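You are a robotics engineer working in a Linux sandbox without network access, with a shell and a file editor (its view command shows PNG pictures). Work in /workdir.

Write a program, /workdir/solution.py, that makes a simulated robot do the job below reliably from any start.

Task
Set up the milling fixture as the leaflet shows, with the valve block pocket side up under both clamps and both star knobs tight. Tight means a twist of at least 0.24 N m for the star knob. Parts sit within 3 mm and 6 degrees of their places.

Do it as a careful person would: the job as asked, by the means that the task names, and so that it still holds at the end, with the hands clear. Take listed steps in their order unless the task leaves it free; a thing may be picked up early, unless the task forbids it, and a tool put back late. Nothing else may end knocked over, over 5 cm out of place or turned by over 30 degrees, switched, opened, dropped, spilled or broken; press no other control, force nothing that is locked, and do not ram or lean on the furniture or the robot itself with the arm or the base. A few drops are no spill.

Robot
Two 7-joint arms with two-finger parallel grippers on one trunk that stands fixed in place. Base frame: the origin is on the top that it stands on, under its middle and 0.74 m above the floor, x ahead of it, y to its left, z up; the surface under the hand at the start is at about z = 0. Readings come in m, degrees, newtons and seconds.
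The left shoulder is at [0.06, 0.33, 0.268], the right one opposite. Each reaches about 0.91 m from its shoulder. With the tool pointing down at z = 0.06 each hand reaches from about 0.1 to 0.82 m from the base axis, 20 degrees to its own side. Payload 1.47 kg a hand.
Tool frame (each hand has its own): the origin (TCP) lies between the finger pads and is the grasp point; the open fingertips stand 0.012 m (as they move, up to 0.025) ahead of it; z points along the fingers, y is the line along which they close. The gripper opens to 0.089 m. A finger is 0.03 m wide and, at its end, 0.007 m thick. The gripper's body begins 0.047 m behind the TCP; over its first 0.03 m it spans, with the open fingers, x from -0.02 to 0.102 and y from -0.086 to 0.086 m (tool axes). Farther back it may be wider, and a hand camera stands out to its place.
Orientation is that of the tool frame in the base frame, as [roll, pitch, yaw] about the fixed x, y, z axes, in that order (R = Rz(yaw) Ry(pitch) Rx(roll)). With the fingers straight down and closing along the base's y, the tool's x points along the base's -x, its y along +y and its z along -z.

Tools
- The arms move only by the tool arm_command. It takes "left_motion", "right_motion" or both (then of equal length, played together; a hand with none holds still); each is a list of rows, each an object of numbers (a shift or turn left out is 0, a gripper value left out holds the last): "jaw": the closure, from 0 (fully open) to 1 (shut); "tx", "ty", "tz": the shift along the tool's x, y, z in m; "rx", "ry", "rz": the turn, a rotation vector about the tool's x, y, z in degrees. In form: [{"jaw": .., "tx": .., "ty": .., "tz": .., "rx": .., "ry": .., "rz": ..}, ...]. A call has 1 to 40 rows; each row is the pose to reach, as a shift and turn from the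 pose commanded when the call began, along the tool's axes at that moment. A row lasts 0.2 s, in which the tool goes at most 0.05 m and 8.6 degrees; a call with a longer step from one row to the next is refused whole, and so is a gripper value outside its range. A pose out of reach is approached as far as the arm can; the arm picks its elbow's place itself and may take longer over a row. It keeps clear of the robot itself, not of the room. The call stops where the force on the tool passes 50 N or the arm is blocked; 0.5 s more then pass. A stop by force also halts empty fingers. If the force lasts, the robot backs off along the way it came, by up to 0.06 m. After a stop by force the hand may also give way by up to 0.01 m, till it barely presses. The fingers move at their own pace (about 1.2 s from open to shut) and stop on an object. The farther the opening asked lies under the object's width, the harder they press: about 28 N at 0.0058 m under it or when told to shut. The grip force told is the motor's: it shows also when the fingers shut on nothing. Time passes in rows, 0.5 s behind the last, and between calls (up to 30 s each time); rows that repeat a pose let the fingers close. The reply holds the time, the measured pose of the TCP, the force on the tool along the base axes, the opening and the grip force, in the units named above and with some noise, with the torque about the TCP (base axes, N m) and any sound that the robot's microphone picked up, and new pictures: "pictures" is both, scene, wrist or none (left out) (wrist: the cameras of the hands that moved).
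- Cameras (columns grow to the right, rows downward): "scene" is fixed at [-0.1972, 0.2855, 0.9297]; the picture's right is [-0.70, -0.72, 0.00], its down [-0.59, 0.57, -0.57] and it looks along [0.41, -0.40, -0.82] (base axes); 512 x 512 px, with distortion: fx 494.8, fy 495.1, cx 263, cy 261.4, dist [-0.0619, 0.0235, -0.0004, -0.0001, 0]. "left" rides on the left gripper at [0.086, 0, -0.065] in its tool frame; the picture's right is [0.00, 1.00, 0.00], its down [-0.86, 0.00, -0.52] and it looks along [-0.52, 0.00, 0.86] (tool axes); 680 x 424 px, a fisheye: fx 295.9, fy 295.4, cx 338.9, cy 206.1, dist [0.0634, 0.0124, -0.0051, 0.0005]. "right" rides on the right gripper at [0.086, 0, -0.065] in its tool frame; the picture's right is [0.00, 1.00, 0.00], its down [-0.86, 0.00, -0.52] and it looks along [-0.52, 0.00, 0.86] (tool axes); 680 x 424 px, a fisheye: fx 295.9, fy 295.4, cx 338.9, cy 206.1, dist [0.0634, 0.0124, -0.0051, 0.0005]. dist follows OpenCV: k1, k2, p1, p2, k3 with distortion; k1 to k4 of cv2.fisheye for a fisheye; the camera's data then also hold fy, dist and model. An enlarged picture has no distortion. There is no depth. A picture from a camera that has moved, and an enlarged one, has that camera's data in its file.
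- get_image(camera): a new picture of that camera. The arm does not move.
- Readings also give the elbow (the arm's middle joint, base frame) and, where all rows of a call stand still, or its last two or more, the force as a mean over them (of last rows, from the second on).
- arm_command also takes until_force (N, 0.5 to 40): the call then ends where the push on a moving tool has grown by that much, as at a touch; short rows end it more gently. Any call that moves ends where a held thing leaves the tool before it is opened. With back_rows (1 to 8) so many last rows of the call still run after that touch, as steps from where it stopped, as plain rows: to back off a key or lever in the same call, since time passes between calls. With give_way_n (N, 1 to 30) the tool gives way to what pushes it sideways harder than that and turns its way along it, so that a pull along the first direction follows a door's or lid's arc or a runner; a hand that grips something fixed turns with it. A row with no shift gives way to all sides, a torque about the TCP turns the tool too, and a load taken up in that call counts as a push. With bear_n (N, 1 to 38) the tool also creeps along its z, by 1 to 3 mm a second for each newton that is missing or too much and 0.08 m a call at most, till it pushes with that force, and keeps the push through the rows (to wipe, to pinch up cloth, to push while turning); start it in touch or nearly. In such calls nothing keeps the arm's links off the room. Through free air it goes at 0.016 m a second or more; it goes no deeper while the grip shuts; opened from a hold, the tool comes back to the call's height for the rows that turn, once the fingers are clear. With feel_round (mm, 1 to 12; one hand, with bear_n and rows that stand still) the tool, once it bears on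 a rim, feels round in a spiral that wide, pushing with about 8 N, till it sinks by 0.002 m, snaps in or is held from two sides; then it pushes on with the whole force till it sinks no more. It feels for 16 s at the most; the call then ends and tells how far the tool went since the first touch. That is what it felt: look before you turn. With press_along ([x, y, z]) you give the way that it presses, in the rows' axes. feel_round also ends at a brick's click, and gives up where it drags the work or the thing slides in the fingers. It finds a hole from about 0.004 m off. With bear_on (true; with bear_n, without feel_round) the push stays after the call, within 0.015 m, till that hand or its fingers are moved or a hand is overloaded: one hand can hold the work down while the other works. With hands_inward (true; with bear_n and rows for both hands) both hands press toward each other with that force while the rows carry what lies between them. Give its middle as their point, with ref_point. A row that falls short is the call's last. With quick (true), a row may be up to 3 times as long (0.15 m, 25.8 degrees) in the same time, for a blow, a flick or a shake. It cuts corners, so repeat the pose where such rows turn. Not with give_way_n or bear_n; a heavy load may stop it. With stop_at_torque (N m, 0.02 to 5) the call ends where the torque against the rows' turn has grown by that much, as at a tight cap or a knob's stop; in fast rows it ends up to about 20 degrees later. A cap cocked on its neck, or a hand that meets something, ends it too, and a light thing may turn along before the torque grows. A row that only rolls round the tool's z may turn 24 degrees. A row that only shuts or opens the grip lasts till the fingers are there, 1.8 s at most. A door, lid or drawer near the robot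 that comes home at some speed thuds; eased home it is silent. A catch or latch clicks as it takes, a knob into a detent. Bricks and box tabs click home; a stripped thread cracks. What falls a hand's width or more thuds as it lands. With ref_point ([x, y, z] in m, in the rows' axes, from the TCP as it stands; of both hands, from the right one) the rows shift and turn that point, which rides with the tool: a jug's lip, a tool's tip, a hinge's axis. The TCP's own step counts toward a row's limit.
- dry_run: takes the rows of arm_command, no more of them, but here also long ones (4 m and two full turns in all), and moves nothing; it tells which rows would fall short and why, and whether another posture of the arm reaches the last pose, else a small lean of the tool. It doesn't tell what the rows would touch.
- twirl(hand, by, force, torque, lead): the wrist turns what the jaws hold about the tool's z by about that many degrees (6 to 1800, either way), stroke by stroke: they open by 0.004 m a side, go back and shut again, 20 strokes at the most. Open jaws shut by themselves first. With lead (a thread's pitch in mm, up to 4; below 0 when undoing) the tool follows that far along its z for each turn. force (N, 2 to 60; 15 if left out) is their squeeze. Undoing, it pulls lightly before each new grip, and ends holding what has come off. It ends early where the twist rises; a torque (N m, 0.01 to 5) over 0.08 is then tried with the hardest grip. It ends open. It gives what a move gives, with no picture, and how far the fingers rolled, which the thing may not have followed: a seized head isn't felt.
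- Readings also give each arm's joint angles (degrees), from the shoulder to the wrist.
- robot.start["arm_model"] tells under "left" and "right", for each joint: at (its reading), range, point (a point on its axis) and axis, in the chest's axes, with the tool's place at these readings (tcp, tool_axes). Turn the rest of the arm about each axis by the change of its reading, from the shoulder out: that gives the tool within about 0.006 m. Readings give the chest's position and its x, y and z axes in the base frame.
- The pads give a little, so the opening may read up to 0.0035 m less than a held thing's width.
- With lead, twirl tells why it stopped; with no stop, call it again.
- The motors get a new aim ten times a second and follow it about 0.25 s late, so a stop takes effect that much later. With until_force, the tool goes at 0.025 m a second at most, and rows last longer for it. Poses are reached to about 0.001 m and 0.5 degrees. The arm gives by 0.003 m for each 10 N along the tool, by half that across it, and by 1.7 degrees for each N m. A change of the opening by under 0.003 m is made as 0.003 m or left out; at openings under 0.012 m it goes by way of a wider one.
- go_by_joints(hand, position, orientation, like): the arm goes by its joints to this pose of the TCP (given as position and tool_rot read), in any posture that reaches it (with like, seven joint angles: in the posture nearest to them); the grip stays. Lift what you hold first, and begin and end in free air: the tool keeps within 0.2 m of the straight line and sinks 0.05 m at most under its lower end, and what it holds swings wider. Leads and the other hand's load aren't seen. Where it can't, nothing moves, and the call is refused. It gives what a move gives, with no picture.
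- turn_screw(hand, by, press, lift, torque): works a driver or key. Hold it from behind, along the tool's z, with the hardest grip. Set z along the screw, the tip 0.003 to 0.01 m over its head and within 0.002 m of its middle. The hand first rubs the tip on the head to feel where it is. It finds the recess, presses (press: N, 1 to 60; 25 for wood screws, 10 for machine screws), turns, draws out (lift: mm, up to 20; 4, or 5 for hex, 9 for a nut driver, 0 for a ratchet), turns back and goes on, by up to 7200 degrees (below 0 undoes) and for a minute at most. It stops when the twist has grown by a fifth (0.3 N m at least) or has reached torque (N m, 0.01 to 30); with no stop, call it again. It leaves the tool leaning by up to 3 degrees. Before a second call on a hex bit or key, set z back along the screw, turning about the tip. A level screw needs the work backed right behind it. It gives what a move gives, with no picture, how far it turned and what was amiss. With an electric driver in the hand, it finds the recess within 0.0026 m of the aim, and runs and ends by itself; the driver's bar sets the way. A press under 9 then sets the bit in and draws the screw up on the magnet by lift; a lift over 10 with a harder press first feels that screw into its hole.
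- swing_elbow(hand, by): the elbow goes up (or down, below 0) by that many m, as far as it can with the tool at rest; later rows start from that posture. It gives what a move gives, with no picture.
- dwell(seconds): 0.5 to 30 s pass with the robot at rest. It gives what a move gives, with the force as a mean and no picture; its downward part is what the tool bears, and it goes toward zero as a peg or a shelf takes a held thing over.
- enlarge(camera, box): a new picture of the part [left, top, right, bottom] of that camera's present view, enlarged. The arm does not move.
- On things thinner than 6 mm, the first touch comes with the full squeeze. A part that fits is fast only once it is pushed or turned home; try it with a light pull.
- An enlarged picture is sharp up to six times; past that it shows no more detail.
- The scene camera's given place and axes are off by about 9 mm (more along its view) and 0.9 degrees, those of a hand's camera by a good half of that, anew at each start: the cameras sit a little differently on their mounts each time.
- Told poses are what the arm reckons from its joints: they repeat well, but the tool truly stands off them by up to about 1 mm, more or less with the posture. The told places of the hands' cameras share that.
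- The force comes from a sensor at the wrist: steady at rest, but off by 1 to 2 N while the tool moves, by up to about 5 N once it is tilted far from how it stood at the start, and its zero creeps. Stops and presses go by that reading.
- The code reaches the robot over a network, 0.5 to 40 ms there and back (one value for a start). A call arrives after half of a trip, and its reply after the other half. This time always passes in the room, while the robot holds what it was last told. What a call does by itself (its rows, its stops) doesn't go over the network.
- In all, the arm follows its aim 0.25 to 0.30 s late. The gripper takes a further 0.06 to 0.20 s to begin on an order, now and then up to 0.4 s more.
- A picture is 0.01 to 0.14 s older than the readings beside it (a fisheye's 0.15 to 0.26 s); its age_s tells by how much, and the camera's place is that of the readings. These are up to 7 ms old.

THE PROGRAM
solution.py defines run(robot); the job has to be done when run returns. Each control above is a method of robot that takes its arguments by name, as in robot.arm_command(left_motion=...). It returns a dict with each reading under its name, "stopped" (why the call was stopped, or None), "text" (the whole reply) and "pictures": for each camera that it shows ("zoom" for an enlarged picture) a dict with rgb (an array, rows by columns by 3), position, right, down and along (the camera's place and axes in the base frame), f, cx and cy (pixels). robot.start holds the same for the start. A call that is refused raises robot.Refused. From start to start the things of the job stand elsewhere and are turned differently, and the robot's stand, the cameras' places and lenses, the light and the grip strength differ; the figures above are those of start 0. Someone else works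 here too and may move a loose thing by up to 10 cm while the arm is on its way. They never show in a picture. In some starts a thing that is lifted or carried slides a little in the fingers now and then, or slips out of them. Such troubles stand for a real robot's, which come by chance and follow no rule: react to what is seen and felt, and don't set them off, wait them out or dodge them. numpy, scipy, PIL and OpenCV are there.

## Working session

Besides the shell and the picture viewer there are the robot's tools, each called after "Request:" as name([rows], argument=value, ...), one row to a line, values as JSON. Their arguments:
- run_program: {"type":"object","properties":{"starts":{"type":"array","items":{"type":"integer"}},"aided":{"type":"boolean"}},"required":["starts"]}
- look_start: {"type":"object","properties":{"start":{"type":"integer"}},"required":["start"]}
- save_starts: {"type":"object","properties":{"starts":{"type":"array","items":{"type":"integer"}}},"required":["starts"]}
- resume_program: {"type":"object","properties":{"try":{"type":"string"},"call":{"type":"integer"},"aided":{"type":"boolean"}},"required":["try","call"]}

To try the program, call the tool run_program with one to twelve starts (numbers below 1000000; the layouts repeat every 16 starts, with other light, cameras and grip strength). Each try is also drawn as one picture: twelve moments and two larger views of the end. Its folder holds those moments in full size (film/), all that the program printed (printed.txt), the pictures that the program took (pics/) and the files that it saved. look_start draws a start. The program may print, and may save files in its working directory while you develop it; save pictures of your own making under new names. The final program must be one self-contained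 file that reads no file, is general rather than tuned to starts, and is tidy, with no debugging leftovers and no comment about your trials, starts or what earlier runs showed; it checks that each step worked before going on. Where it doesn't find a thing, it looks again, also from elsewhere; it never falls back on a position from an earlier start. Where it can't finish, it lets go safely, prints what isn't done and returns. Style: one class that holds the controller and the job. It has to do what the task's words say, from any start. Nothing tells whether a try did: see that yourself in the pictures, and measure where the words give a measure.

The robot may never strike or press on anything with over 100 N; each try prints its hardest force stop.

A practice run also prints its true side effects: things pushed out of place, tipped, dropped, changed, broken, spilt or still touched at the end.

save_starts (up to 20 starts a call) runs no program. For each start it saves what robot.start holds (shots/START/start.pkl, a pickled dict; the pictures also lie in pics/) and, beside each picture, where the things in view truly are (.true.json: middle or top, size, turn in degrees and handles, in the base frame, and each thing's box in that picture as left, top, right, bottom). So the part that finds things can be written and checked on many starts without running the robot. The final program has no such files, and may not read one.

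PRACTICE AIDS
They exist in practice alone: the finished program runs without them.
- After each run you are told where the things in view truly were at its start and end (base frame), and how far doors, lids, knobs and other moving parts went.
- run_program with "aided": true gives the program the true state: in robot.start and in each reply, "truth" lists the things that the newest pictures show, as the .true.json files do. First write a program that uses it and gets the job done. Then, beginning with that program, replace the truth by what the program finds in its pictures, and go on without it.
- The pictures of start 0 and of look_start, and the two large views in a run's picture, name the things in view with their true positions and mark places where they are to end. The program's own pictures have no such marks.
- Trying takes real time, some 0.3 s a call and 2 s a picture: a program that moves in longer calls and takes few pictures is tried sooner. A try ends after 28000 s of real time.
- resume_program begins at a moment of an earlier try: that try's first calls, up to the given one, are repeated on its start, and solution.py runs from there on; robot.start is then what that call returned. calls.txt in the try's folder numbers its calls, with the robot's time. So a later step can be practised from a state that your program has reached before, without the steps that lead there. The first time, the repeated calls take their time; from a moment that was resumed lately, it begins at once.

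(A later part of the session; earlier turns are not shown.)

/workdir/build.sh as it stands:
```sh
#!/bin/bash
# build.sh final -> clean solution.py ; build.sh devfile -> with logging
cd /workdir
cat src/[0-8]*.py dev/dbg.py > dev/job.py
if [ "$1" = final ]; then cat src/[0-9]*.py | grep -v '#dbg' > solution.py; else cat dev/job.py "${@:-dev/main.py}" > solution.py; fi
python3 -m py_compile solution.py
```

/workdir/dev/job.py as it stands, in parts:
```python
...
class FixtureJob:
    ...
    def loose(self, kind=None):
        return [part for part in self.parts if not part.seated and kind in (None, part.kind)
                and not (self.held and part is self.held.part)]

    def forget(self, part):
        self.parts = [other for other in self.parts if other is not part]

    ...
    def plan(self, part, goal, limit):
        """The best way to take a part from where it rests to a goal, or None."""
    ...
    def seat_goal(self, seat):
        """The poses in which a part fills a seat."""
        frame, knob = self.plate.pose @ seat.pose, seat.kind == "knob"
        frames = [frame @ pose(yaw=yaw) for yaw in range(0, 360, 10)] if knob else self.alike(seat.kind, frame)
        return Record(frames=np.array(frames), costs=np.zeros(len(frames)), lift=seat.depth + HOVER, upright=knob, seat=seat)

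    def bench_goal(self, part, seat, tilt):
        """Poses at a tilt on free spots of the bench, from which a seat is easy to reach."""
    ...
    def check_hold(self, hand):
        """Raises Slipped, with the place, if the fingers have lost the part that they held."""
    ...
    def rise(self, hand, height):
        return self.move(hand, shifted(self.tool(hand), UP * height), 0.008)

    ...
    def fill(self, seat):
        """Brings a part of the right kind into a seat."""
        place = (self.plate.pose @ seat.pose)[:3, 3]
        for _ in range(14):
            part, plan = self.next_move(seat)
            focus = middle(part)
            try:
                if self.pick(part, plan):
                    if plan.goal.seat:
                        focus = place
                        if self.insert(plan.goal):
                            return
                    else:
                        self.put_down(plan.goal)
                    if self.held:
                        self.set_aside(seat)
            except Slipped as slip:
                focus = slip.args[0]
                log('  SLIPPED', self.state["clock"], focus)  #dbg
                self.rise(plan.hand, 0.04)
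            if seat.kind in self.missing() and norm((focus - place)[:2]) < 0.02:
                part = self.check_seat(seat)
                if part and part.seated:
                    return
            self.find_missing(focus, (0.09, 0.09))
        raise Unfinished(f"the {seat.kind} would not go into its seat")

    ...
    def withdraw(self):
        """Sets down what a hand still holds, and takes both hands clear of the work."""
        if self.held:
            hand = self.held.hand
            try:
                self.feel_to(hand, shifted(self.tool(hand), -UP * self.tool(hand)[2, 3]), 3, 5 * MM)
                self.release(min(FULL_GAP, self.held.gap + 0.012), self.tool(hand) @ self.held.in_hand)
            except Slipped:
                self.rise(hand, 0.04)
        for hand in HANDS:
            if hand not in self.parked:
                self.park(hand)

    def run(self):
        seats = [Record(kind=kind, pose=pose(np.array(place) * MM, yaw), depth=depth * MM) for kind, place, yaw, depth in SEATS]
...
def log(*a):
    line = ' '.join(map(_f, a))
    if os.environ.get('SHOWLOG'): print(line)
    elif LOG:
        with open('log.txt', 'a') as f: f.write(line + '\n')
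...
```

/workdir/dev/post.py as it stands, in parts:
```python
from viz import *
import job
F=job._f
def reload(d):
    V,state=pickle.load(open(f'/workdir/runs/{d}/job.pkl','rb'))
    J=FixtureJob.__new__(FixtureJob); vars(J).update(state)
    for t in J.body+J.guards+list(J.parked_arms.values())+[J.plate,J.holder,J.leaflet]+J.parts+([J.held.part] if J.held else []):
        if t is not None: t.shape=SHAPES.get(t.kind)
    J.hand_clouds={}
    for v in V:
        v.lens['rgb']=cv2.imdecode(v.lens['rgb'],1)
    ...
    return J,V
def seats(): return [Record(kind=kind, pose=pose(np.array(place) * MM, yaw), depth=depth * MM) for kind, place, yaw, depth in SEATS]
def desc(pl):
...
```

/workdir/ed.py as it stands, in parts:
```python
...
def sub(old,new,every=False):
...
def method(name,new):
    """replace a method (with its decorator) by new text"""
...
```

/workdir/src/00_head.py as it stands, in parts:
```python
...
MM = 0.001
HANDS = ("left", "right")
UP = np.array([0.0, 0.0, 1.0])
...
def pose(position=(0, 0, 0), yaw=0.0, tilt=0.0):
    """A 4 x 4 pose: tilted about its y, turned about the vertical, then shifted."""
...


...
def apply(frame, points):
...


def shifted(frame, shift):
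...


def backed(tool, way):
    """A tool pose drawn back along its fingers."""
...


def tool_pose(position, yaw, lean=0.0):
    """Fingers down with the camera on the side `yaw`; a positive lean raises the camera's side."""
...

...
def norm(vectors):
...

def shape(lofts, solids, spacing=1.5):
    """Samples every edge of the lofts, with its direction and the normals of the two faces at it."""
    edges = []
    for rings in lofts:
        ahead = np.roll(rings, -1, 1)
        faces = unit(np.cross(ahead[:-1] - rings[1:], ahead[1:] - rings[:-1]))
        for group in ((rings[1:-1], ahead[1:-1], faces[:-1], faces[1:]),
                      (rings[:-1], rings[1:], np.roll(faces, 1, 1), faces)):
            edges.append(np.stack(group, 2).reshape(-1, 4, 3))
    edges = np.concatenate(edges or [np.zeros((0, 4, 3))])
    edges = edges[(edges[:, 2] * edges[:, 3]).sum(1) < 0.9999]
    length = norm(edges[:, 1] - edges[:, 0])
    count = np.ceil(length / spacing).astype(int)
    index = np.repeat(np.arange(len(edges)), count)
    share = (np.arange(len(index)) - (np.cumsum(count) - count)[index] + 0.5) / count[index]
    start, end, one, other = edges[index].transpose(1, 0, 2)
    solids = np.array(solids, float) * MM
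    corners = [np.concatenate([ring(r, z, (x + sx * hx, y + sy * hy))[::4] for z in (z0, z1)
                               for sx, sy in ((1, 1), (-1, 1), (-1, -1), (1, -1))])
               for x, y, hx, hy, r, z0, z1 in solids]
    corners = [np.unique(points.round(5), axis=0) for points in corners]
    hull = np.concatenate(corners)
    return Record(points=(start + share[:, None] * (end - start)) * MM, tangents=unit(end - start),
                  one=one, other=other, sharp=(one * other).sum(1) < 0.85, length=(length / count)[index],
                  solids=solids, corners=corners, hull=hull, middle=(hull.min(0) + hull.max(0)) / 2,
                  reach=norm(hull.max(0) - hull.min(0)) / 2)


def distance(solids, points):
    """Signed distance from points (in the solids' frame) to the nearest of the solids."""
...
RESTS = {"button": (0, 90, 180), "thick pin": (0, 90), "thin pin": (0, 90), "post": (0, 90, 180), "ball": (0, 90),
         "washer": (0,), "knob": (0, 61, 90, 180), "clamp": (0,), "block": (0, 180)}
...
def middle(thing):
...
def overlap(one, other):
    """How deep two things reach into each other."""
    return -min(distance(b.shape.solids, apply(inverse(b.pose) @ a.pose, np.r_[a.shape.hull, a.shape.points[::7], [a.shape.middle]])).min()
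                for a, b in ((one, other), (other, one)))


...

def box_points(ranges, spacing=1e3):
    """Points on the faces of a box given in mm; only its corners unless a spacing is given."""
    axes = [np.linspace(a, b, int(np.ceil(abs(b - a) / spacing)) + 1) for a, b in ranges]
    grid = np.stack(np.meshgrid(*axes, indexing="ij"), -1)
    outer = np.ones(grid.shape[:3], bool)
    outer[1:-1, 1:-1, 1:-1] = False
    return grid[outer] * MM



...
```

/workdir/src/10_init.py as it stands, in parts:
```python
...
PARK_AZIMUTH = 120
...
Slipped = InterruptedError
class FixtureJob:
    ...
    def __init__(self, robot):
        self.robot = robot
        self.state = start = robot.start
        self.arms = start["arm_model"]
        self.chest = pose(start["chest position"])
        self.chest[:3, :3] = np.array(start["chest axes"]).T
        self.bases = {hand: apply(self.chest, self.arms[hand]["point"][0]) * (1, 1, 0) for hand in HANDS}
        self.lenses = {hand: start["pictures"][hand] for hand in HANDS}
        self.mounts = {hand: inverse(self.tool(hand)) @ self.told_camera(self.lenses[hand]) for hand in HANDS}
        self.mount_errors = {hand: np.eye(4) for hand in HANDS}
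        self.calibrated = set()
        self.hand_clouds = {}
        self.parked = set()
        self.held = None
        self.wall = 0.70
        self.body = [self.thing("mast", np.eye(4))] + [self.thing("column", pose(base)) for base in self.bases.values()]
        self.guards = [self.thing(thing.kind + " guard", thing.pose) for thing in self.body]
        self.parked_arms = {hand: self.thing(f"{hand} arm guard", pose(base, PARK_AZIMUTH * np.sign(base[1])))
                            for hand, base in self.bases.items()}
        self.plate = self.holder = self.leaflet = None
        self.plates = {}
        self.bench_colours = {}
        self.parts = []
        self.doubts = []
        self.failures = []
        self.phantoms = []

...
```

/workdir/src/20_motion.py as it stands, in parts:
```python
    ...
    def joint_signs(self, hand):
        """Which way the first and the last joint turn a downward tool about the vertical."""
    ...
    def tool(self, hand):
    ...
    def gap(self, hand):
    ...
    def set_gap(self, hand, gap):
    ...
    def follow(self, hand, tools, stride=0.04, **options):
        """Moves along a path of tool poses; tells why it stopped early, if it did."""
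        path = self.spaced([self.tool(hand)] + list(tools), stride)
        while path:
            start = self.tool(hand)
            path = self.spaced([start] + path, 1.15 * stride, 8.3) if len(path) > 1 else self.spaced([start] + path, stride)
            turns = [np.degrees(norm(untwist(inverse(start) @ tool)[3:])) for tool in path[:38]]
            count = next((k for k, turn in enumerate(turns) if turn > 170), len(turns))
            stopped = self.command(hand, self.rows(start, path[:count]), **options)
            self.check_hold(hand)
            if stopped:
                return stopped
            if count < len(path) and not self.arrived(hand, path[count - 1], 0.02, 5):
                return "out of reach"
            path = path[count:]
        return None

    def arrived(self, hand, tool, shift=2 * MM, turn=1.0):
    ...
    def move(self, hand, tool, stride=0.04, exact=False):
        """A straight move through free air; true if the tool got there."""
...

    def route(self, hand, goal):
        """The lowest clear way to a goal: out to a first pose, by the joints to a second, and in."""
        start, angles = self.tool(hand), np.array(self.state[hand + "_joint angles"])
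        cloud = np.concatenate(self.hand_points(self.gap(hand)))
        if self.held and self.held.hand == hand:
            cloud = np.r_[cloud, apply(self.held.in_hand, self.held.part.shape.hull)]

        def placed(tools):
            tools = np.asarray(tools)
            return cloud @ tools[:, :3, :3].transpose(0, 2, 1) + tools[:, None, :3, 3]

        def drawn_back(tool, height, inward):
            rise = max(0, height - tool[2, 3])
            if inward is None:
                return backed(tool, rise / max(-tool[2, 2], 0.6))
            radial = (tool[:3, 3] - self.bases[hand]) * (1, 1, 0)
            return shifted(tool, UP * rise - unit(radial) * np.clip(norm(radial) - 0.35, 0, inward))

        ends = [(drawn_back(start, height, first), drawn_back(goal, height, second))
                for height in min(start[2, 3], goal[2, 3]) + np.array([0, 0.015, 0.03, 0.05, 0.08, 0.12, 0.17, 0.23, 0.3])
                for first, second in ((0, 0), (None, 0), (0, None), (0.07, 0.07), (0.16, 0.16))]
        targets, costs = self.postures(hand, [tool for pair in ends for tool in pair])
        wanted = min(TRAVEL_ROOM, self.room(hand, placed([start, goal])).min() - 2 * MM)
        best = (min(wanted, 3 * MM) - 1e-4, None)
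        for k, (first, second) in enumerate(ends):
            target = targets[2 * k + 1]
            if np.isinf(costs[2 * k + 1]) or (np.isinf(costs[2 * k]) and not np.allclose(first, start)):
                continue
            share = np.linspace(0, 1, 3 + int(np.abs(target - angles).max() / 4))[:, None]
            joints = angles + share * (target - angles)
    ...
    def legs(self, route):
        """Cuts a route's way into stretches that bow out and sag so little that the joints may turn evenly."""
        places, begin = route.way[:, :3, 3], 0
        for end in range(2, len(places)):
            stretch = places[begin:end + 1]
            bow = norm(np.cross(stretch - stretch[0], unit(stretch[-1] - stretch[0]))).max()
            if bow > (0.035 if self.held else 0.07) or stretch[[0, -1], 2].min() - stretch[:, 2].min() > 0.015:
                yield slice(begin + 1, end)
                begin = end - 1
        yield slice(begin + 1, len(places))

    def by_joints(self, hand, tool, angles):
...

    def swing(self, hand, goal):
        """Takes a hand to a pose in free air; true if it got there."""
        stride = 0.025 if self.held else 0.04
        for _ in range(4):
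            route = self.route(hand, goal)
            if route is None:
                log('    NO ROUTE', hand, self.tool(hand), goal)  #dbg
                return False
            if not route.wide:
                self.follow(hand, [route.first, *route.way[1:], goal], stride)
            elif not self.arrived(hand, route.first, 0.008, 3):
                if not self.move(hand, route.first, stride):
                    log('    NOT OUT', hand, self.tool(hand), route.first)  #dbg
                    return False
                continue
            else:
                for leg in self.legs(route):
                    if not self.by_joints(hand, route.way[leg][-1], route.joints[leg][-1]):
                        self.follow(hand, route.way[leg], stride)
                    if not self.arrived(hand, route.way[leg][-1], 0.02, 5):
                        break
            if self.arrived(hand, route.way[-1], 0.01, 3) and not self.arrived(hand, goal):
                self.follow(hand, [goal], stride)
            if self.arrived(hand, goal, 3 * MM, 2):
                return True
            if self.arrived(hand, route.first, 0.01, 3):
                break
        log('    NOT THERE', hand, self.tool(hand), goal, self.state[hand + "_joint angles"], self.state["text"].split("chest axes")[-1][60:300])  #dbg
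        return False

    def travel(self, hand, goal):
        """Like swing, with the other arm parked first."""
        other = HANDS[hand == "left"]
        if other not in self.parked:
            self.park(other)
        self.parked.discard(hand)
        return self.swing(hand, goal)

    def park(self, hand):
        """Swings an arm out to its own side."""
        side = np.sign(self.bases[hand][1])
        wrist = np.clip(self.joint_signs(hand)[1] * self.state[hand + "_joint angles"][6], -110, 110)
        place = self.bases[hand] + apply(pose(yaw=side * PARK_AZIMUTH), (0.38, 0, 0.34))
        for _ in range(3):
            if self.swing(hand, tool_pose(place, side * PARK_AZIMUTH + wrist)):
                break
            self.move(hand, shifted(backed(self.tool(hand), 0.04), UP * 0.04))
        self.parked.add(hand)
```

```bash
cd /workdir && python3 - <<'EOF'
from ed import *
sub('''    hull = np.concatenate(corners)
    return Record(''','''    hull = np.concatenate(corners)
    skin = box_points(np.c_[hull.min(0), hull.max(0)] / MM, 7)
    skin = np.r_[hull, skin[distance(solids, skin) < MM]]
    return Record(''')
sub('solids=solids, corners=corners, hull=hull, middle','solids=solids, corners=corners, hull=hull, skin=skin, middle')
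s=open('src/00_head.py').read()
a=s.index('def box_points'); fn=s[a:].rstrip()+'\n\n\n'; s=s[:a].rstrip()+'\n\n'
s=s.replace('def shape(lofts',fn+'def shape(lofts')
open('src/00_head.py','w').write(s)
sub('apply(self.held.in_hand, self.held.part.shape.hull)]','apply(self.held.in_hand, self.held.part.shape.skin)]')
sub('np.r_[a.shape.hull, a.shape.points[::7], [a.shape.middle]]','np.r_[a.shape.skin, a.shape.points[::7], [a.shape.middle]]')
sub('''    def route(self, hand, goal):
        """The lowest clear way to a goal: out to a first pose, by the joints to a second, and in."""''','''    def route(self, hand, goal, tucked):
        """The lowest clear way to a goal: out to a first pose, by the joints to a second, and in.

        A tucked way runs high up and near to the arm's base.
        """''')
sub('''        ends = [(drawn_back(start, height, first), drawn_back(goal, height, second))
                for height in min(start[2, 3], goal[2, 3]) + np.array([0, 0.015, 0.03, 0.05, 0.08, 0.12, 0.17, 0.23, 0.3])
                for first, second in ((0, 0), (None, 0), (0, None), (0.07, 0.07), (0.16, 0.16))]
''','''        heights = min(start[2, 3], goal[2, 3]) + np.array([0, 0.015, 0.03, 0.05, 0.08, 0.12, 0.17, 0.23, 0.3])
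        ends = [(drawn_back(start, height, first), drawn_back(goal, height, second))
                for height in ((0.26, 0.32, 0.2) if tucked else heights)
                for first, second in ((0, 0), (None, 0), (0, None), (0.07, 0.07), (0.16, 0.16), (0.5, 0.5))[5 * tucked:]]
''')
method('swing','''
    def swing(self, hand, goal):
        """Takes a hand to a pose in free air; true if it got there."""
        stride, setbacks = 0.025 if self.held else 0.04, 0
        for _ in range(7):
            route = self.route(hand, goal, setbacks > 0) or self.route(hand, goal, setbacks == 0)
            if route is None:
                log('    NO ROUTE', hand, self.tool(hand), goal)  #dbg
                return False
            if not route.wide:
                self.follow(hand, [route.first, *route.way[1:], goal], stride)
            elif not self.arrived(hand, route.first, 0.008, 3):
                if self.move(hand, route.first, stride):
                    continue
                log('    NOT OUT', hand, self.tool(hand), route.first)  #dbg
            else:
                all(self.by_joints(hand, route.way[leg], route.joints[leg]) for leg in self.legs(route))
            if self.arrived(hand, route.way[-1], 0.01, 3) and not self.arrived(hand, goal):
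                self.follow(hand, [goal], stride)
            if self.arrived(hand, goal, 3 * MM, 2):
                return True
            setbacks += 1
            log('    NOT THERE', hand, self.tool(hand), goal, self.state[hand + "_joint angles"], self.state["text"].split("chest axes")[-1][60:300])  #dbg
            if setbacks > 1 and (setbacks > 2 or self.arrived(hand, goal, 0.03, 10)):
                break
        return False
''')
sub('''        """Cuts a route's way into stretches that bow out and sag so little that the joints may turn evenly."""''','''        """Stops on a route's way, between which it bows out and sags so little that the joints may turn evenly."""''')
sub('''                yield slice(begin + 1, end)
                begin = end - 1
        yield slice(begin + 1, len(places))''','''                begin = end - 1
                yield begin
        yield len(places) - 1''')
sub('''        self.check_hold(hand)
        return True
''','''        self.check_hold(hand)
        return self.arrived(hand, tool, 0.01, 3)
''')
method('travel','''
    def travel(self, hand, goal):
        """Like swing, with the other arm parked first."""
        if not self.park(HANDS[hand == "left"]):
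            return False
        self.parked.discard(hand)
        return self.swing(hand, goal)
''')
method('park','''
    def park(self, hand):
        """Swings an arm out to its own side; true if it is there."""
        azimuth = PARK_AZIMUTH * np.sign(self.bases[hand][1])
        place = self.bases[hand] + apply(pose(yaw=azimuth), (0.38, 0, 0.34))
        for limit in (110, 110, 0):
            if hand in self.parked:
                break
            wrist = np.clip(self.joint_signs(hand)[1] * self.state[hand + "_joint angles"][6], -limit, limit)
            if self.swing(hand, tool_pose(place, azimuth + wrist)):
                self.parked.add(hand)
            else:
                self.move(hand, shifted(backed(self.tool(hand), 0.04), UP * 0.04))
        return hand in self.parked
''')
sub('''            if hand not in self.parked:
                self.park(hand)

    def run''','''            self.park(hand)

    def run''')
sub('''                self.held = None
                self.forget(held.part)
                raise Slipped(apply(self.tool(hand) @ held.in_hand, held.part.shape.middle))''','''                self.held = None
                self.forget(held.part)
                place = apply(self.tool(hand) @ held.in_hand, held.part.shape.middle)
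                self.set_gap(hand, self.gap(hand) + 6 * MM)
                self.rise(hand, 0.04)
                raise Slipped(place)''')
sub('''                self.rise(plan.hand, 0.04)
''','')
sub('''            except Slipped:
                self.rise(hand, 0.04)
''','''            except Slipped:
                print("A part has slipped from the hand.")
''')
EOF
./build.sh; cat > dev/t15.py <<'EOF'
from post import *
import sys
J,V=reload(sys.argv[1]); k=int(sys.argv[2]); J.failures=[]; J.phantoms=[]
seat=seats()[k]
part=J.loose(seat.kind)[0]; print(F(part.pose))
for name,goal in [('seat',J.seat_goal(seat))]+[(r,J.bench_goal(part,seat,r)) for r in RESTS[part.kind]]:
    t=time.time(); pl=J.plan(part,goal,30)
    print(name,f'{time.time()-t:.1f}s',pl and (pl.hand,round(pl.cost,1),pl.width,F(pl.tool),F(pl.place.tool),F(pl.in_hand)))
print([(p.kind,middle(p).round(3)) for p in J.parts if norm(middle(p)-middle(part))<0.15], F(J.holder.pose), F(J.plate.pose))
EOF
cd dev; python3 t15.py 022_start1 2;python3 t15.py 022_start7 2
```

```text
<[ 155.5 -342.3   -0. ] yaw -0.0 z [-0.  0.  1.]>
seat 1.0s None
0 1.7s None
90 1.3s ('right', np.float64(9.8), 0.016, '<[ 175.3 -345.8   33.7] yaw -10.0 lean -35.0>', '<[ 476.3 -480.9   28.1] yaw 80.0 lean 55.0>', '<[ 2.9  0.  39.2] yaw 0.0 lean -35.0>')
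180 0.0s None
[('button', array([ 0.155, -0.342,  0.012])), ('thin pin', array([ 0.276, -0.333,  0.029])), ('thick pin', array([ 0.214, -0.221,  0.023])), ('post', array([ 0.191, -0.477,  0.028]))] <[ 276.4 -359.5    0. ] yaw -87.9 z [-0.  0.  1.]> <[280.3 -50.8  -0. ] yaw 90.1 z [ 0. -0.  1.]>
<[ 168.9 -325.8   25. ] yaw 180.0 lean -0.0>
seat 0.0s None
0 0.0s None
90 0.1s None
180 1.8s None
[('clamp', array([ 0.146, -0.243,  0.006])), ('button', array([ 0.169, -0.326,  0.013])), ('post', array([ 0.134, -0.469,  0.028]))] <[ 319.8 -521.2    0. ] yaw -80.6 z [0. 0. 1.]> <[ 277.9 -250.4   -0.2] yaw 90.1 z [0.002 0.001 1.   ]>
```

```bash
cd /workdir && wc -l src/*.py && cat src/00_head.py src/10_init.py
```

```text
   332 src/00_head.py
    60 src/10_init.py
   270 src/20_motion.py
    72 src/30_camera.py
   204 src/35_edges.py
   118 src/40_furniture.py
   131 src/42_parts.py
   160 src/45_survey.py
   201 src/50_plan.py
   248 src/60_handle.py
    79 src/70_job.py
     4 src/99_run.py
  1879 total
"""Sets up the milling fixture as its leaflet shows.

The hand cameras are calibrated on the hole pattern of the base plate, and every thing is found by
fitting the edges of its model to the pictures.  Each part is then picked, measured in the hand, lowered
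onto its seat under force control and checked.  A part that lies the wrong way up, or where no grasp
suits its seat, is first put down again on a free spot.  Lengths are in m, angles in degrees.
"""
from types import SimpleNamespace as Record

import cv2
import numpy as np
from scipy.optimize import least_squares
from scipy.spatial.transform import Rotation

MM = 0.001
HANDS = ("left", "right")
UP = np.array([0.0, 0.0, 1.0])


# ---------------------------------------------------------------------------------------------- poses

def pose(position=(0, 0, 0), yaw=0.0, tilt=0.0):
    """A 4 x 4 pose: tilted about its y, turned about the vertical, then shifted."""
    a, b = np.radians(yaw), np.radians(tilt)
    ca, sa, cb, sb = np.cos(a), np.sin(a), np.cos(b), np.sin(b)
    return np.array([[ca * cb, -sa, ca * sb, position[0]], [sa * cb, ca, sa * sb, position[1]],
                     [-sb, 0.0, cb, position[2]], [0.0, 0.0, 0.0, 1.0]])


def twist(values):
    """The pose made of a shift (first three values) and a rotation vector in radians."""
    result = np.eye(4)
    result[:3, :3] = Rotation.from_rotvec(values[3:]).as_matrix()
    result[:3, 3] = values[:3]
    return result


def untwist(frame):
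    return np.r_[frame[:3, 3], Rotation.from_matrix(frame[:3, :3]).as_rotvec()]


def inverse(frame):
    result = np.eye(4)
    result[:3, :3] = frame[:3, :3].T
    result[:3, 3] = -frame[:3, :3].T @ frame[:3, 3]
    return result


def apply(frame, points):
    return np.asarray(points) @ frame[:3, :3].T + frame[:3, 3]


def shifted(frame, shift):
    result = frame.copy()
    result[:3, 3] += shift
    return result


def backed(tool, way):
    """A tool pose drawn back along its fingers."""
    return shifted(tool, -way * tool[:3, 2])


def tool_pose(position, yaw, lean=0.0):
    """Fingers down with the camera on the side `yaw`; a positive lean raises the camera's side."""
    return pose(position, yaw) @ np.diag([1.0, -1.0, -1.0, 1.0]) @ pose(tilt=lean)


def yaw_and_lean(tool):
    yaw = np.degrees(np.arctan2(tool[0, 1], -tool[1, 1]))
    return yaw, np.degrees(np.arctan2(tool[2, 0], -tool[2, 2]))


def heading(vector):
    return np.degrees(np.arctan2(vector[1], vector[0]))


def wrap(angle):
    return (angle + 180.0) % 360.0 - 180.0


def norm(vectors):
    return np.linalg.norm(vectors, axis=-1)


def unit(vectors):
    return vectors / (norm(vectors)[..., None] + 1e-12)


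# --------------------------------------------------------------------------------------------- shapes
# Shapes are written in mm.  A loft is a stack of rings; a solid is a rounded box, for clearance and sight.

def ring(radius, height, at=(0, 0), lobes=0.0):
    angle = np.linspace(0, 2 * np.pi, 48, endpoint=False)
    radius = radius - lobes * np.cos(6 * angle)
    return np.c_[at[0] + radius * np.sin(angle), at[1] - radius * np.cos(angle), np.full(48, height)]


def lathe(*profile, at=(0, 0)):
    return np.array([ring(radius, height, at) for radius, height in profile])


def bore(x, y, radius, top):
    """The mouth of a hole, out to the edge of its chamfer."""
    return lathe((radius + 1, top), (radius, top), (radius - 1, top - 1), at=(x, y))


def through_bore(x, y, radius, top):
    return [bore(x, y, radius, top), (bore(x, y, radius, top) * (1, 1, -1) + (0, 0, top))[::-1]]


def prism(outline, bottom, top, chamfer):
    outline = np.array(outline, float)
    inset = outline * (1 - chamfer / np.abs(outline).max(0))
    layers = ((inset / 9, bottom), (inset, bottom), (outline, bottom + chamfer), (outline, top - chamfer),
              (inset, top), (inset / 9, top))
    return np.array([np.c_[xy, np.full(len(xy), height)] for xy, height in layers])


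def rounded(half_x, half_y, radius):
    return [(sx * (half_x - radius) + radius * np.cos(a), sy * (half_y - radius) + radius * np.sin(a))
            for k, (sx, sy) in enumerate(((1, 1), (-1, 1), (-1, -1), (1, -1)))
            for a in (k + np.linspace(0, 1, 5)) * np.pi / 2]


def cylinder(radius, bottom, top, at=(0, 0)):
    return at[0], at[1], 0, 0, radius, bottom, top


def box(half_x, half_y, bottom, top, at=(0, 0), radius=0):
    return at[0], at[1], half_x - radius, half_y - radius, radius, bottom, top


def box_points(ranges, spacing=1e3):
    """Points on the faces of a box given in mm; only its corners unless a spacing is given."""
    axes = [np.linspace(a, b, int(np.ceil(abs(b - a) / spacing)) + 1) for a, b in ranges]
    grid = np.stack(np.meshgrid(*axes, indexing="ij"), -1)
    outer = np.ones(grid.shape[:3], bool)
    outer[1:-1, 1:-1, 1:-1] = False
    return grid[outer] * MM



LINK_BALL = 0.07 * unit(box_points(((-1, 1),) * 3, 1))


def shape(lofts, solids, spacing=1.5):
    """Samples every edge of the lofts, with its direction and the normals of the two faces at it."""
    edges = []
    for rings in lofts:
        ahead = np.roll(rings, -1, 1)
        faces = unit(np.cross(ahead[:-1] - rings[1:], ahead[1:] - rings[:-1]))
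        for group in ((rings[1:-1], ahead[1:-1], faces[:-1], faces[1:]),
                      (rings[:-1], rings[1:], np.roll(faces, 1, 1), faces)):
            edges.append(np.stack(group, 2).reshape(-1, 4, 3))
    edges = np.concatenate(edges or [np.zeros((0, 4, 3))])
    edges = edges[(edges[:, 2] * edges[:, 3]).sum(1) < 0.9999]
    length = norm(edges[:, 1] - edges[:, 0])
    count = np.ceil(length / spacing).astype(int)
    index = np.repeat(np.arange(len(edges)), count)
    share = (np.arange(len(index)) - (np.cumsum(count) - count)[index] + 0.5) / count[index]
    start, end, one, other = edges[index].transpose(1, 0, 2)
    solids = np.array(solids, float) * MM
    corners = [np.concatenate([ring(r, z, (x + sx * hx, y + sy * hy))[::4] for z in (z0, z1)
                               for sx, sy in ((1, 1), (-1, 1), (-1, -1), (1, -1))])
               for x, y, hx, hy, r, z0, z1 in solids]
    corners = [np.unique(points.round(5), axis=0) for points in corners]
    hull = np.concatenate(corners)
    skin = box_points(np.c_[hull.min(0), hull.max(0)] / MM, 7)
    skin = np.r_[hull, skin[distance(solids, skin) < MM]]
    return Record(points=(start + share[:, None] * (end - start)) * MM, tangents=unit(end - start),
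                  one=one, other=other, sharp=(one * other).sum(1) < 0.85, length=(length / count)[index],
                  solids=solids, corners=corners, hull=hull, skin=skin, middle=(hull.min(0) + hull.max(0)) / 2,
                  reach=norm(hull.max(0) - hull.min(0)) / 2)


def distance(solids, points):
    """Signed distance from points (in the solids' frame) to the nearest of the solids."""
    result = np.inf
    for x, y, half_x, half_y, radius, bottom, top in solids:
        a, b = np.abs(points[..., 0] - x) - half_x, np.abs(points[..., 1] - y) - half_y
        flat = np.hypot(np.maximum(a, 0), np.maximum(b, 0)) + np.minimum(np.maximum(a, b), 0) - radius
        tall = np.maximum(bottom - points[..., 2], points[..., 2] - top)
        result = np.minimum(result, np.hypot(np.maximum(flat, 0), np.maximum(tall, 0))
                            + np.minimum(np.maximum(flat, tall), 0))
    return result


def pin_shape(radius):
    return shape([lathe((0.1, 0), (radius - 1.2, 0), (radius, 1.2), (radius, 44.8), (radius - 1.2, 46), (0.1, 46))],
                 [cylinder(radius, 0, 46)])


PLATE_TOP = 30
PLATE_HOLES = ((0, -56, 6), (54, 18, 6), (54, -18, 6), (-54, 0, 6), (-26, 12, 5.2), (24, 12, 7.3),
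               (116, 0, 6), (-116, 0, 6))
PLATE_SCREWS = ((122, 58), (122, -58), (-122, 58), (-122, -58))
PLATE_MARKS = np.array([(x, y, PLATE_TOP, r) for x, y, r in PLATE_HOLES] + [(x, y, PLATE_TOP + 1, 6.3) for x, y in PLATE_SCREWS]) * MM
STUDS = ((84, 0), (-84, 0))
STUD_TOP = 92.5
HOLDER_TOP = 20
PEG_TOP = 29
HOLDER_FLOOR = 6
HOLDER_PEGS = ((-78, 58), (-26, 58))
HOLDER_HOLES = tuple((x, y) for y in (0, -58) for x in (-78, -26, 26, 78))
SPIGOT = ((0.1, 0), (4, 0), (5, 1), (5, 13))
SPHERE = tuple((9 * np.sin(a), 46 - 9 * np.cos(a)) for a in np.linspace(0.46, 3.13, 13))

SHAPES = {
    "plate": shape([prism(rounded(140, 75, 8), 8, PLATE_TOP, 1)]
                   + [np.r_[bore(x, y, r, PLATE_TOP), [ring(r - 1, PLATE_TOP - 2, (x, y))]] for x, y, r in PLATE_HOLES]
                   + [lathe((4, PLATE_TOP), (4, STUD_TOP - 1), (3, STUD_TOP), (0.1, STUD_TOP), at=at) for at in STUDS],
                   [box(140, 75, 0, PLATE_TOP, radius=8)] + [cylinder(4, PLATE_TOP, STUD_TOP, at) for at in STUDS]
                   + [cylinder(6.5, PLATE_TOP, PLATE_TOP + 4, at) for at in PLATE_SCREWS], 4),
    "holder": shape([prism(rounded(103, 83, 6), 0, HOLDER_TOP, 1)]
                    + [bore(x, y, 5.9, HOLDER_TOP) for x, y in HOLDER_HOLES],
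                    [box(103, 83, 0, HOLDER_TOP, radius=6)] + [cylinder(7.5, 0, PEG_TOP, at) for at in HOLDER_PEGS], 4),
    "leaflet": shape([prism([(0, -210), (297, -210), (297, 210), (0, 210)], -1, 0, 0.01)],
                     [box(152, 212, -50, 0, at=(146, 0)), box(8, 212, -10, 7), box(85, 212, -120, 0, at=(145, 0)),
                      box(35, 212, -170, 0, at=(115, 0))], 6),
    "button": shape([lathe(*SPIGOT, (7.5, 13), (8, 13.5), (8, 24), (7, 25), (0.1, 25))],
                    [cylinder(5, 0, 13), cylinder(8, 13, 25)]),
    "thick pin": pin_shape(6),
    "thin pin": pin_shape(4),
    "post": shape([lathe(*SPIGOT, (9.5, 13), (10, 13.5), (10, 48.3), (9.3, 49), (4, 49), (4, 54.5), (2.5, 56),
                         (0.1, 56))], [cylinder(5, 0, 13), cylinder(10, 13, 49), cylinder(4, 49, 56)]),
    "ball": shape([lathe(*SPIGOT, (8.5, 13), (9, 13.5), (9, 25), (7, 27), (4, 27), *SPHERE)],
                  [cylinder(5, 0, 13), cylinder(9, 13, 26), cylinder(4, 26, 40), cylinder(6, 39, 55),
                   cylinder(9, 43, 49)]),
    "washer": shape([lathe((4.3, 3), (4.3, 1), (5.3, 0), (11.2, 0), (12, 0.8), (12, 5.2), (11.2, 6), (5.3, 6),
                           (4.3, 5), (4.3, 3))], [cylinder(12, 0, 6)]),
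    "knob": shape([np.array([ring(0.1, 0), ring(4.5, 0), ring(8.3, 0), ring(8.8, 0.5), ring(8.8, 14.6),
                             *(ring(r, z, lobes=1.87) for r, z in ((15.2, 14.6), (17.8, 17.2), (17.8, 25.2), (16, 28.1))),
                             ring(0.1, 28.1)])],
                  [cylinder(9, 0, 14), cylinder(17.5, 14, 28)]),
    "clamp": shape([prism([(38, -7), (38, 7), (24, 14), (-38, 14), (-38, -14), (24, -14)], 0, 12, 0.6),
                    *through_bore(-26, 0, 5.3, 12), *through_bore(6, 0, 5.3, 12)],
                   [box(32, 14, 0, 12, at=(-6, 0)), box(38, 7, 0, 12)], 2),
    "block": shape([prism(rounded(65, 28, 3), 0, 24, 0.8), bore(0, -9, 14, 24), *through_bore(24, 12, 7.3, 24),
                    *through_bore(-26, 12, 5.3, 24)], [box(65, 28, 0, 24, radius=3)], 3),
    "column": shape([], [cylinder(64, 0, 12), cylinder(56, 0, 215), cylinder(66, 205, 335)]),
    "mast": shape([], [cylinder(51, 0, 65), cylinder(44, 65, 120), box(85, 30, 100, 145, at=(-32, 0)),
                       box(45, 22, 145, 700, at=(-45, 0))]),
    # Guards are the spaces round the robot's body that it keeps its own hands out of.
    "column guard": shape([], [cylinder(65, 0, 13), cylinder(58, 0, 40), cylinder(67, 30, 110, at=(18, 0)),
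                               cylinder(69, 100, 215, at=(1, 0)), cylinder(82, 190, 335)]),
    "mast guard": shape([], [cylinder(66, 0, 120), box(100, 45, 85, 160, at=(-32, 0), radius=15),
                             box(60, 37, 145, 700, at=(-45, 0), radius=15)]),
    **{f"{hand} arm guard": shape([], [box(82, 111, 190, 500, at=(0, 38 * side), radius=56),
                                       box(330, 100, 400, 720, at=(250, 0), radius=60)])
       for hand, side in zip(HANDS, (-1, 1))},
}

# The tilts at which each part comes to rest, and the angle after which it repeats about its own axis.
RESTS = {"button": (0, 90, 180), "thick pin": (0, 90), "thin pin": (0, 90), "post": (0, 90, 180), "ball": (0, 90),
         "washer": (0,), "knob": (0, 61, 90, 180), "clamp": (0,), "block": (0, 180)}
PERIODS = {"knob": 60, "clamp": 360, "block": 360}


# The job: the parts in the leaflet's order.  A seat has its pose on the plate (mm, yaw), and the depth
# over which the part slides into it.
SEATS = (("button", (54, 18, 17), 0, 13), ("button", (54, -18, 17), 0, 13), ("button", (-54, 0, 17), 0, 13),
         ("thick pin", (24, 12, 16), 0, 14), ("thin pin", (-26, 12, 16), 0, 14), ("block", (0, 0, 42), 0, 20),
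         ("post", (116, 0, 17), 0, 13), ("post", (-116, 0, 17), 0, 13),
         ("clamp", (90, 0, 66), 180, STUD_TOP - 66), ("clamp", (-90, 0, 66), 0, STUD_TOP - 66),
         ("washer", (84, 0, 78), 0, STUD_TOP - 78), ("washer", (-84, 0, 78), 0, STUD_TOP - 78),
         ("knob", (84, 0, 84), 0, STUD_TOP - 84), ("knob", (-84, 0, 84), 0, STUD_TOP - 84), ("ball", (0, -56, 17), 0, 13))


def grip(width, xs, zs, frame=np.eye(4), cost=0.0):
    """A way to take a part: the fingers close along the y of a frame in it, on the given lines and heights (mm)."""
    return Record(width=width * MM, frame=frame, cost=cost, touch=np.array([(x, 0, z) for x in xs for z in zs]) * MM)


def end_grips(length):
    return [grip(length, (-2, 0, 2), range(-2, 3), pose((0, 0, length * MM / 2), tilt=tilt) @ pose(tilt=-90) @ pose(yaw=90), 2.5)
            for tilt in (0, 180)]


GRIPS = {
    "button": [grip(16, [0], range(14, 25))] + end_grips(25),
    "thick pin": [grip(12, [0], range(2, 45))] + end_grips(46),
    "thin pin": [grip(8, [0], range(2, 45))] + end_grips(46),
    "post": [grip(20, [0], range(14, 49))] + end_grips(56),
    "ball": [grip(18, [0], [*range(14, 26), 45, 46, 47])] + end_grips(55),
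    "washer": [grip(24, [0], range(1, 6))],
    "knob": [grip(34.7, (-9, 9), range(17, 26))],
    "clamp": [grip(28, range(-37, 24, 4), range(1, 12), pose(yaw=0)), grip(28, range(-23, 38, 4), range(1, 12), pose(yaw=180))]
             + [grip(76, (-6, 0, 6), range(1, 12), pose(yaw=yaw), 2.0) for yaw in (90, -90)],
    "block": [grip(56, range(-60, 61, 5), range(1, 24, 2), pose(yaw=yaw)) for yaw in (0, 180)],
}


def resting(kind, place, yaw, tilt):
    """The pose of a part that rests with its middle over a place."""
    frame = pose(yaw=yaw, tilt=tilt) @ pose(yaw=30 if kind == "knob" and tilt % 180 else 0)
    model = SHAPES[kind]
    return shifted(frame, np.asarray(place) - np.r_[apply(frame, model.middle)[:2], apply(frame, model.hull)[:, 2].min()])


def middle(thing):
    return apply(thing.pose, thing.shape.middle)


def overlap(one, other):
    """How deep two things reach into each other."""
    return -min(distance(b.shape.solids, apply(inverse(b.pose) @ a.pose, np.r_[a.shape.skin, a.shape.points[::7], [a.shape.middle]])).min()
                for a, b in ((one, other), (other, one)))


# The gripper: fingertip travel, and the boxes (x, y and z ranges in the tool frame, mm) that make up the hand.
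FULL_GAP = 0.089
PAD_HALF_WIDTH = 0.015
PAD_LENGTH = 0.040
HAND_BOXES = (((-26, 32), (-50, 50), (-80, -46)), ((-38, 38), (-50, 50), (-170, -80)),
              ((-60, -30), (-18, 18), (-122, -78)), ((70, 108), (-18, 18), (-100, -64)),
              ((30, 75), (-10, 10), (-128, -84)), ((-46, 46), (-46, 46), (-300, -170)))


def fingertip(gap):
    """How far the fingertips stand ahead of the TCP at an opening."""
    return np.sqrt(0.055 ** 2 - (gap / 2 - 0.009) ** 2) - 0.0297


def finger_boxes(gap):
    tip, inner = fingertip(gap) / MM, gap / 2 / MM
    boxes = (((-15, 15), (inner, inner + 7), (tip - 9, tip)), ((-15, 15), (inner, inner + 12.5), (tip - 40, tip - 9)),
             ((-15, 15), (inner, inner + 17), (tip - 55, tip - 40)),
             ((-9, 9), (inner + 10, inner + 34), (tip - 75, tip - 50)),
             ((-9, 9), (inner + 20, min(inner + 51, 86)), (tip - 90, tip - 60)))
    return [(x, (side * y[0], side * y[1]), z) for x, y, z in boxes for side in (1, -1)]

# Joint angles that are comfortable, and those beyond which no pose is planned.
EASY_JOINTS = np.array([[-100.0, -55, -1, 50, -70, 35, -125], [100, 60, 1, 155, 70, 130, 125]])
SAFE_JOINTS = np.array([[-160.0, -105, -2, 30, -125, 8, -168], [160, 100, 2, 177, 125, 170, 168]])
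BENCH_HALF_WIDTH = 0.82
FINGER_HEIGHTS = np.array([1.2, 4, 8, 14, 22, 32]) * MM
TRAVEL_ROOM = 0.025
CARRY_HEIGHT = 0.072
SWING_HEIGHT = 0.17
SEAT_TOLERANCE = 2.3 * MM
KNOB_TORQUE = 0.4
KNOB_PITCH = 1.25
HOVER = 0.018
PULL_OUT = 0.028
PARK_AZIMUTH = 120
RAY_STEPS = np.array([2, 4, 6.5, 9, 12, 16, 20, 25, 30, 36, 43, 51, 60, 70]) * MM
EDGE_TRUST = 0.2
LENS_FIELD = np.radians(61)
LEAFLET_SLOPE = 62
# Views of the plate for calibration: where along it to aim, from how far, and at what slant.
CALIBRATION_VIEWS = ((0, 0.40, 0), (0.08, 0.30, 25), (-0.08, 0.30, 25), (-0.07, 0.26, 5), (0.07, 0.26, 5),
                     (0, 0.36, 25), (0, 0.32, 10), (0, 0.44, 15))

Unfinished = RuntimeError
Slipped = InterruptedError


class FixtureJob:
    """The controller of the two arms, and the job that they do."""

    def __init__(self, robot):
        self.robot = robot
        self.state = start = robot.start
        self.arms = start["arm_model"]
        self.chest = pose(start["chest position"])
        self.chest[:3, :3] = np.array(start["chest axes"]).T
        self.bases = {hand: apply(self.chest, self.arms[hand]["point"][0]) * (1, 1, 0) for hand in HANDS}
        self.lenses = {hand: start["pictures"][hand] for hand in HANDS}
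        self.mounts = {hand: inverse(self.tool(hand)) @ self.told_camera(self.lenses[hand]) for hand in HANDS}
        self.mount_errors = {hand: np.eye(4) for hand in HANDS}
        self.calibrated = set()
        self.hand_clouds = {}
        self.parked = set()
        self.held = None
        self.wall = 0.70
        self.body = [self.thing("mast", np.eye(4))] + [self.thing("column", pose(base)) for base in self.bases.values()]
        self.guards = [self.thing(thing.kind + " guard", thing.pose) for thing in self.body]
        self.parked_arms = {hand: self.thing(f"{hand} arm guard", pose(base, PARK_AZIMUTH * np.sign(base[1])))
                            for hand, base in self.bases.items()}
        self.plate = self.holder = self.leaflet = None
        self.plates = {}
        self.bench_colours = {}
        self.parts = []
        self.doubts = []
        self.failures = []
        self.phantoms = []

    @staticmethod
    def thing(kind, frame):
        return Record(kind=kind, shape=SHAPES[kind], pose=frame, seated=False, stowed=False, merit=0.0)
```

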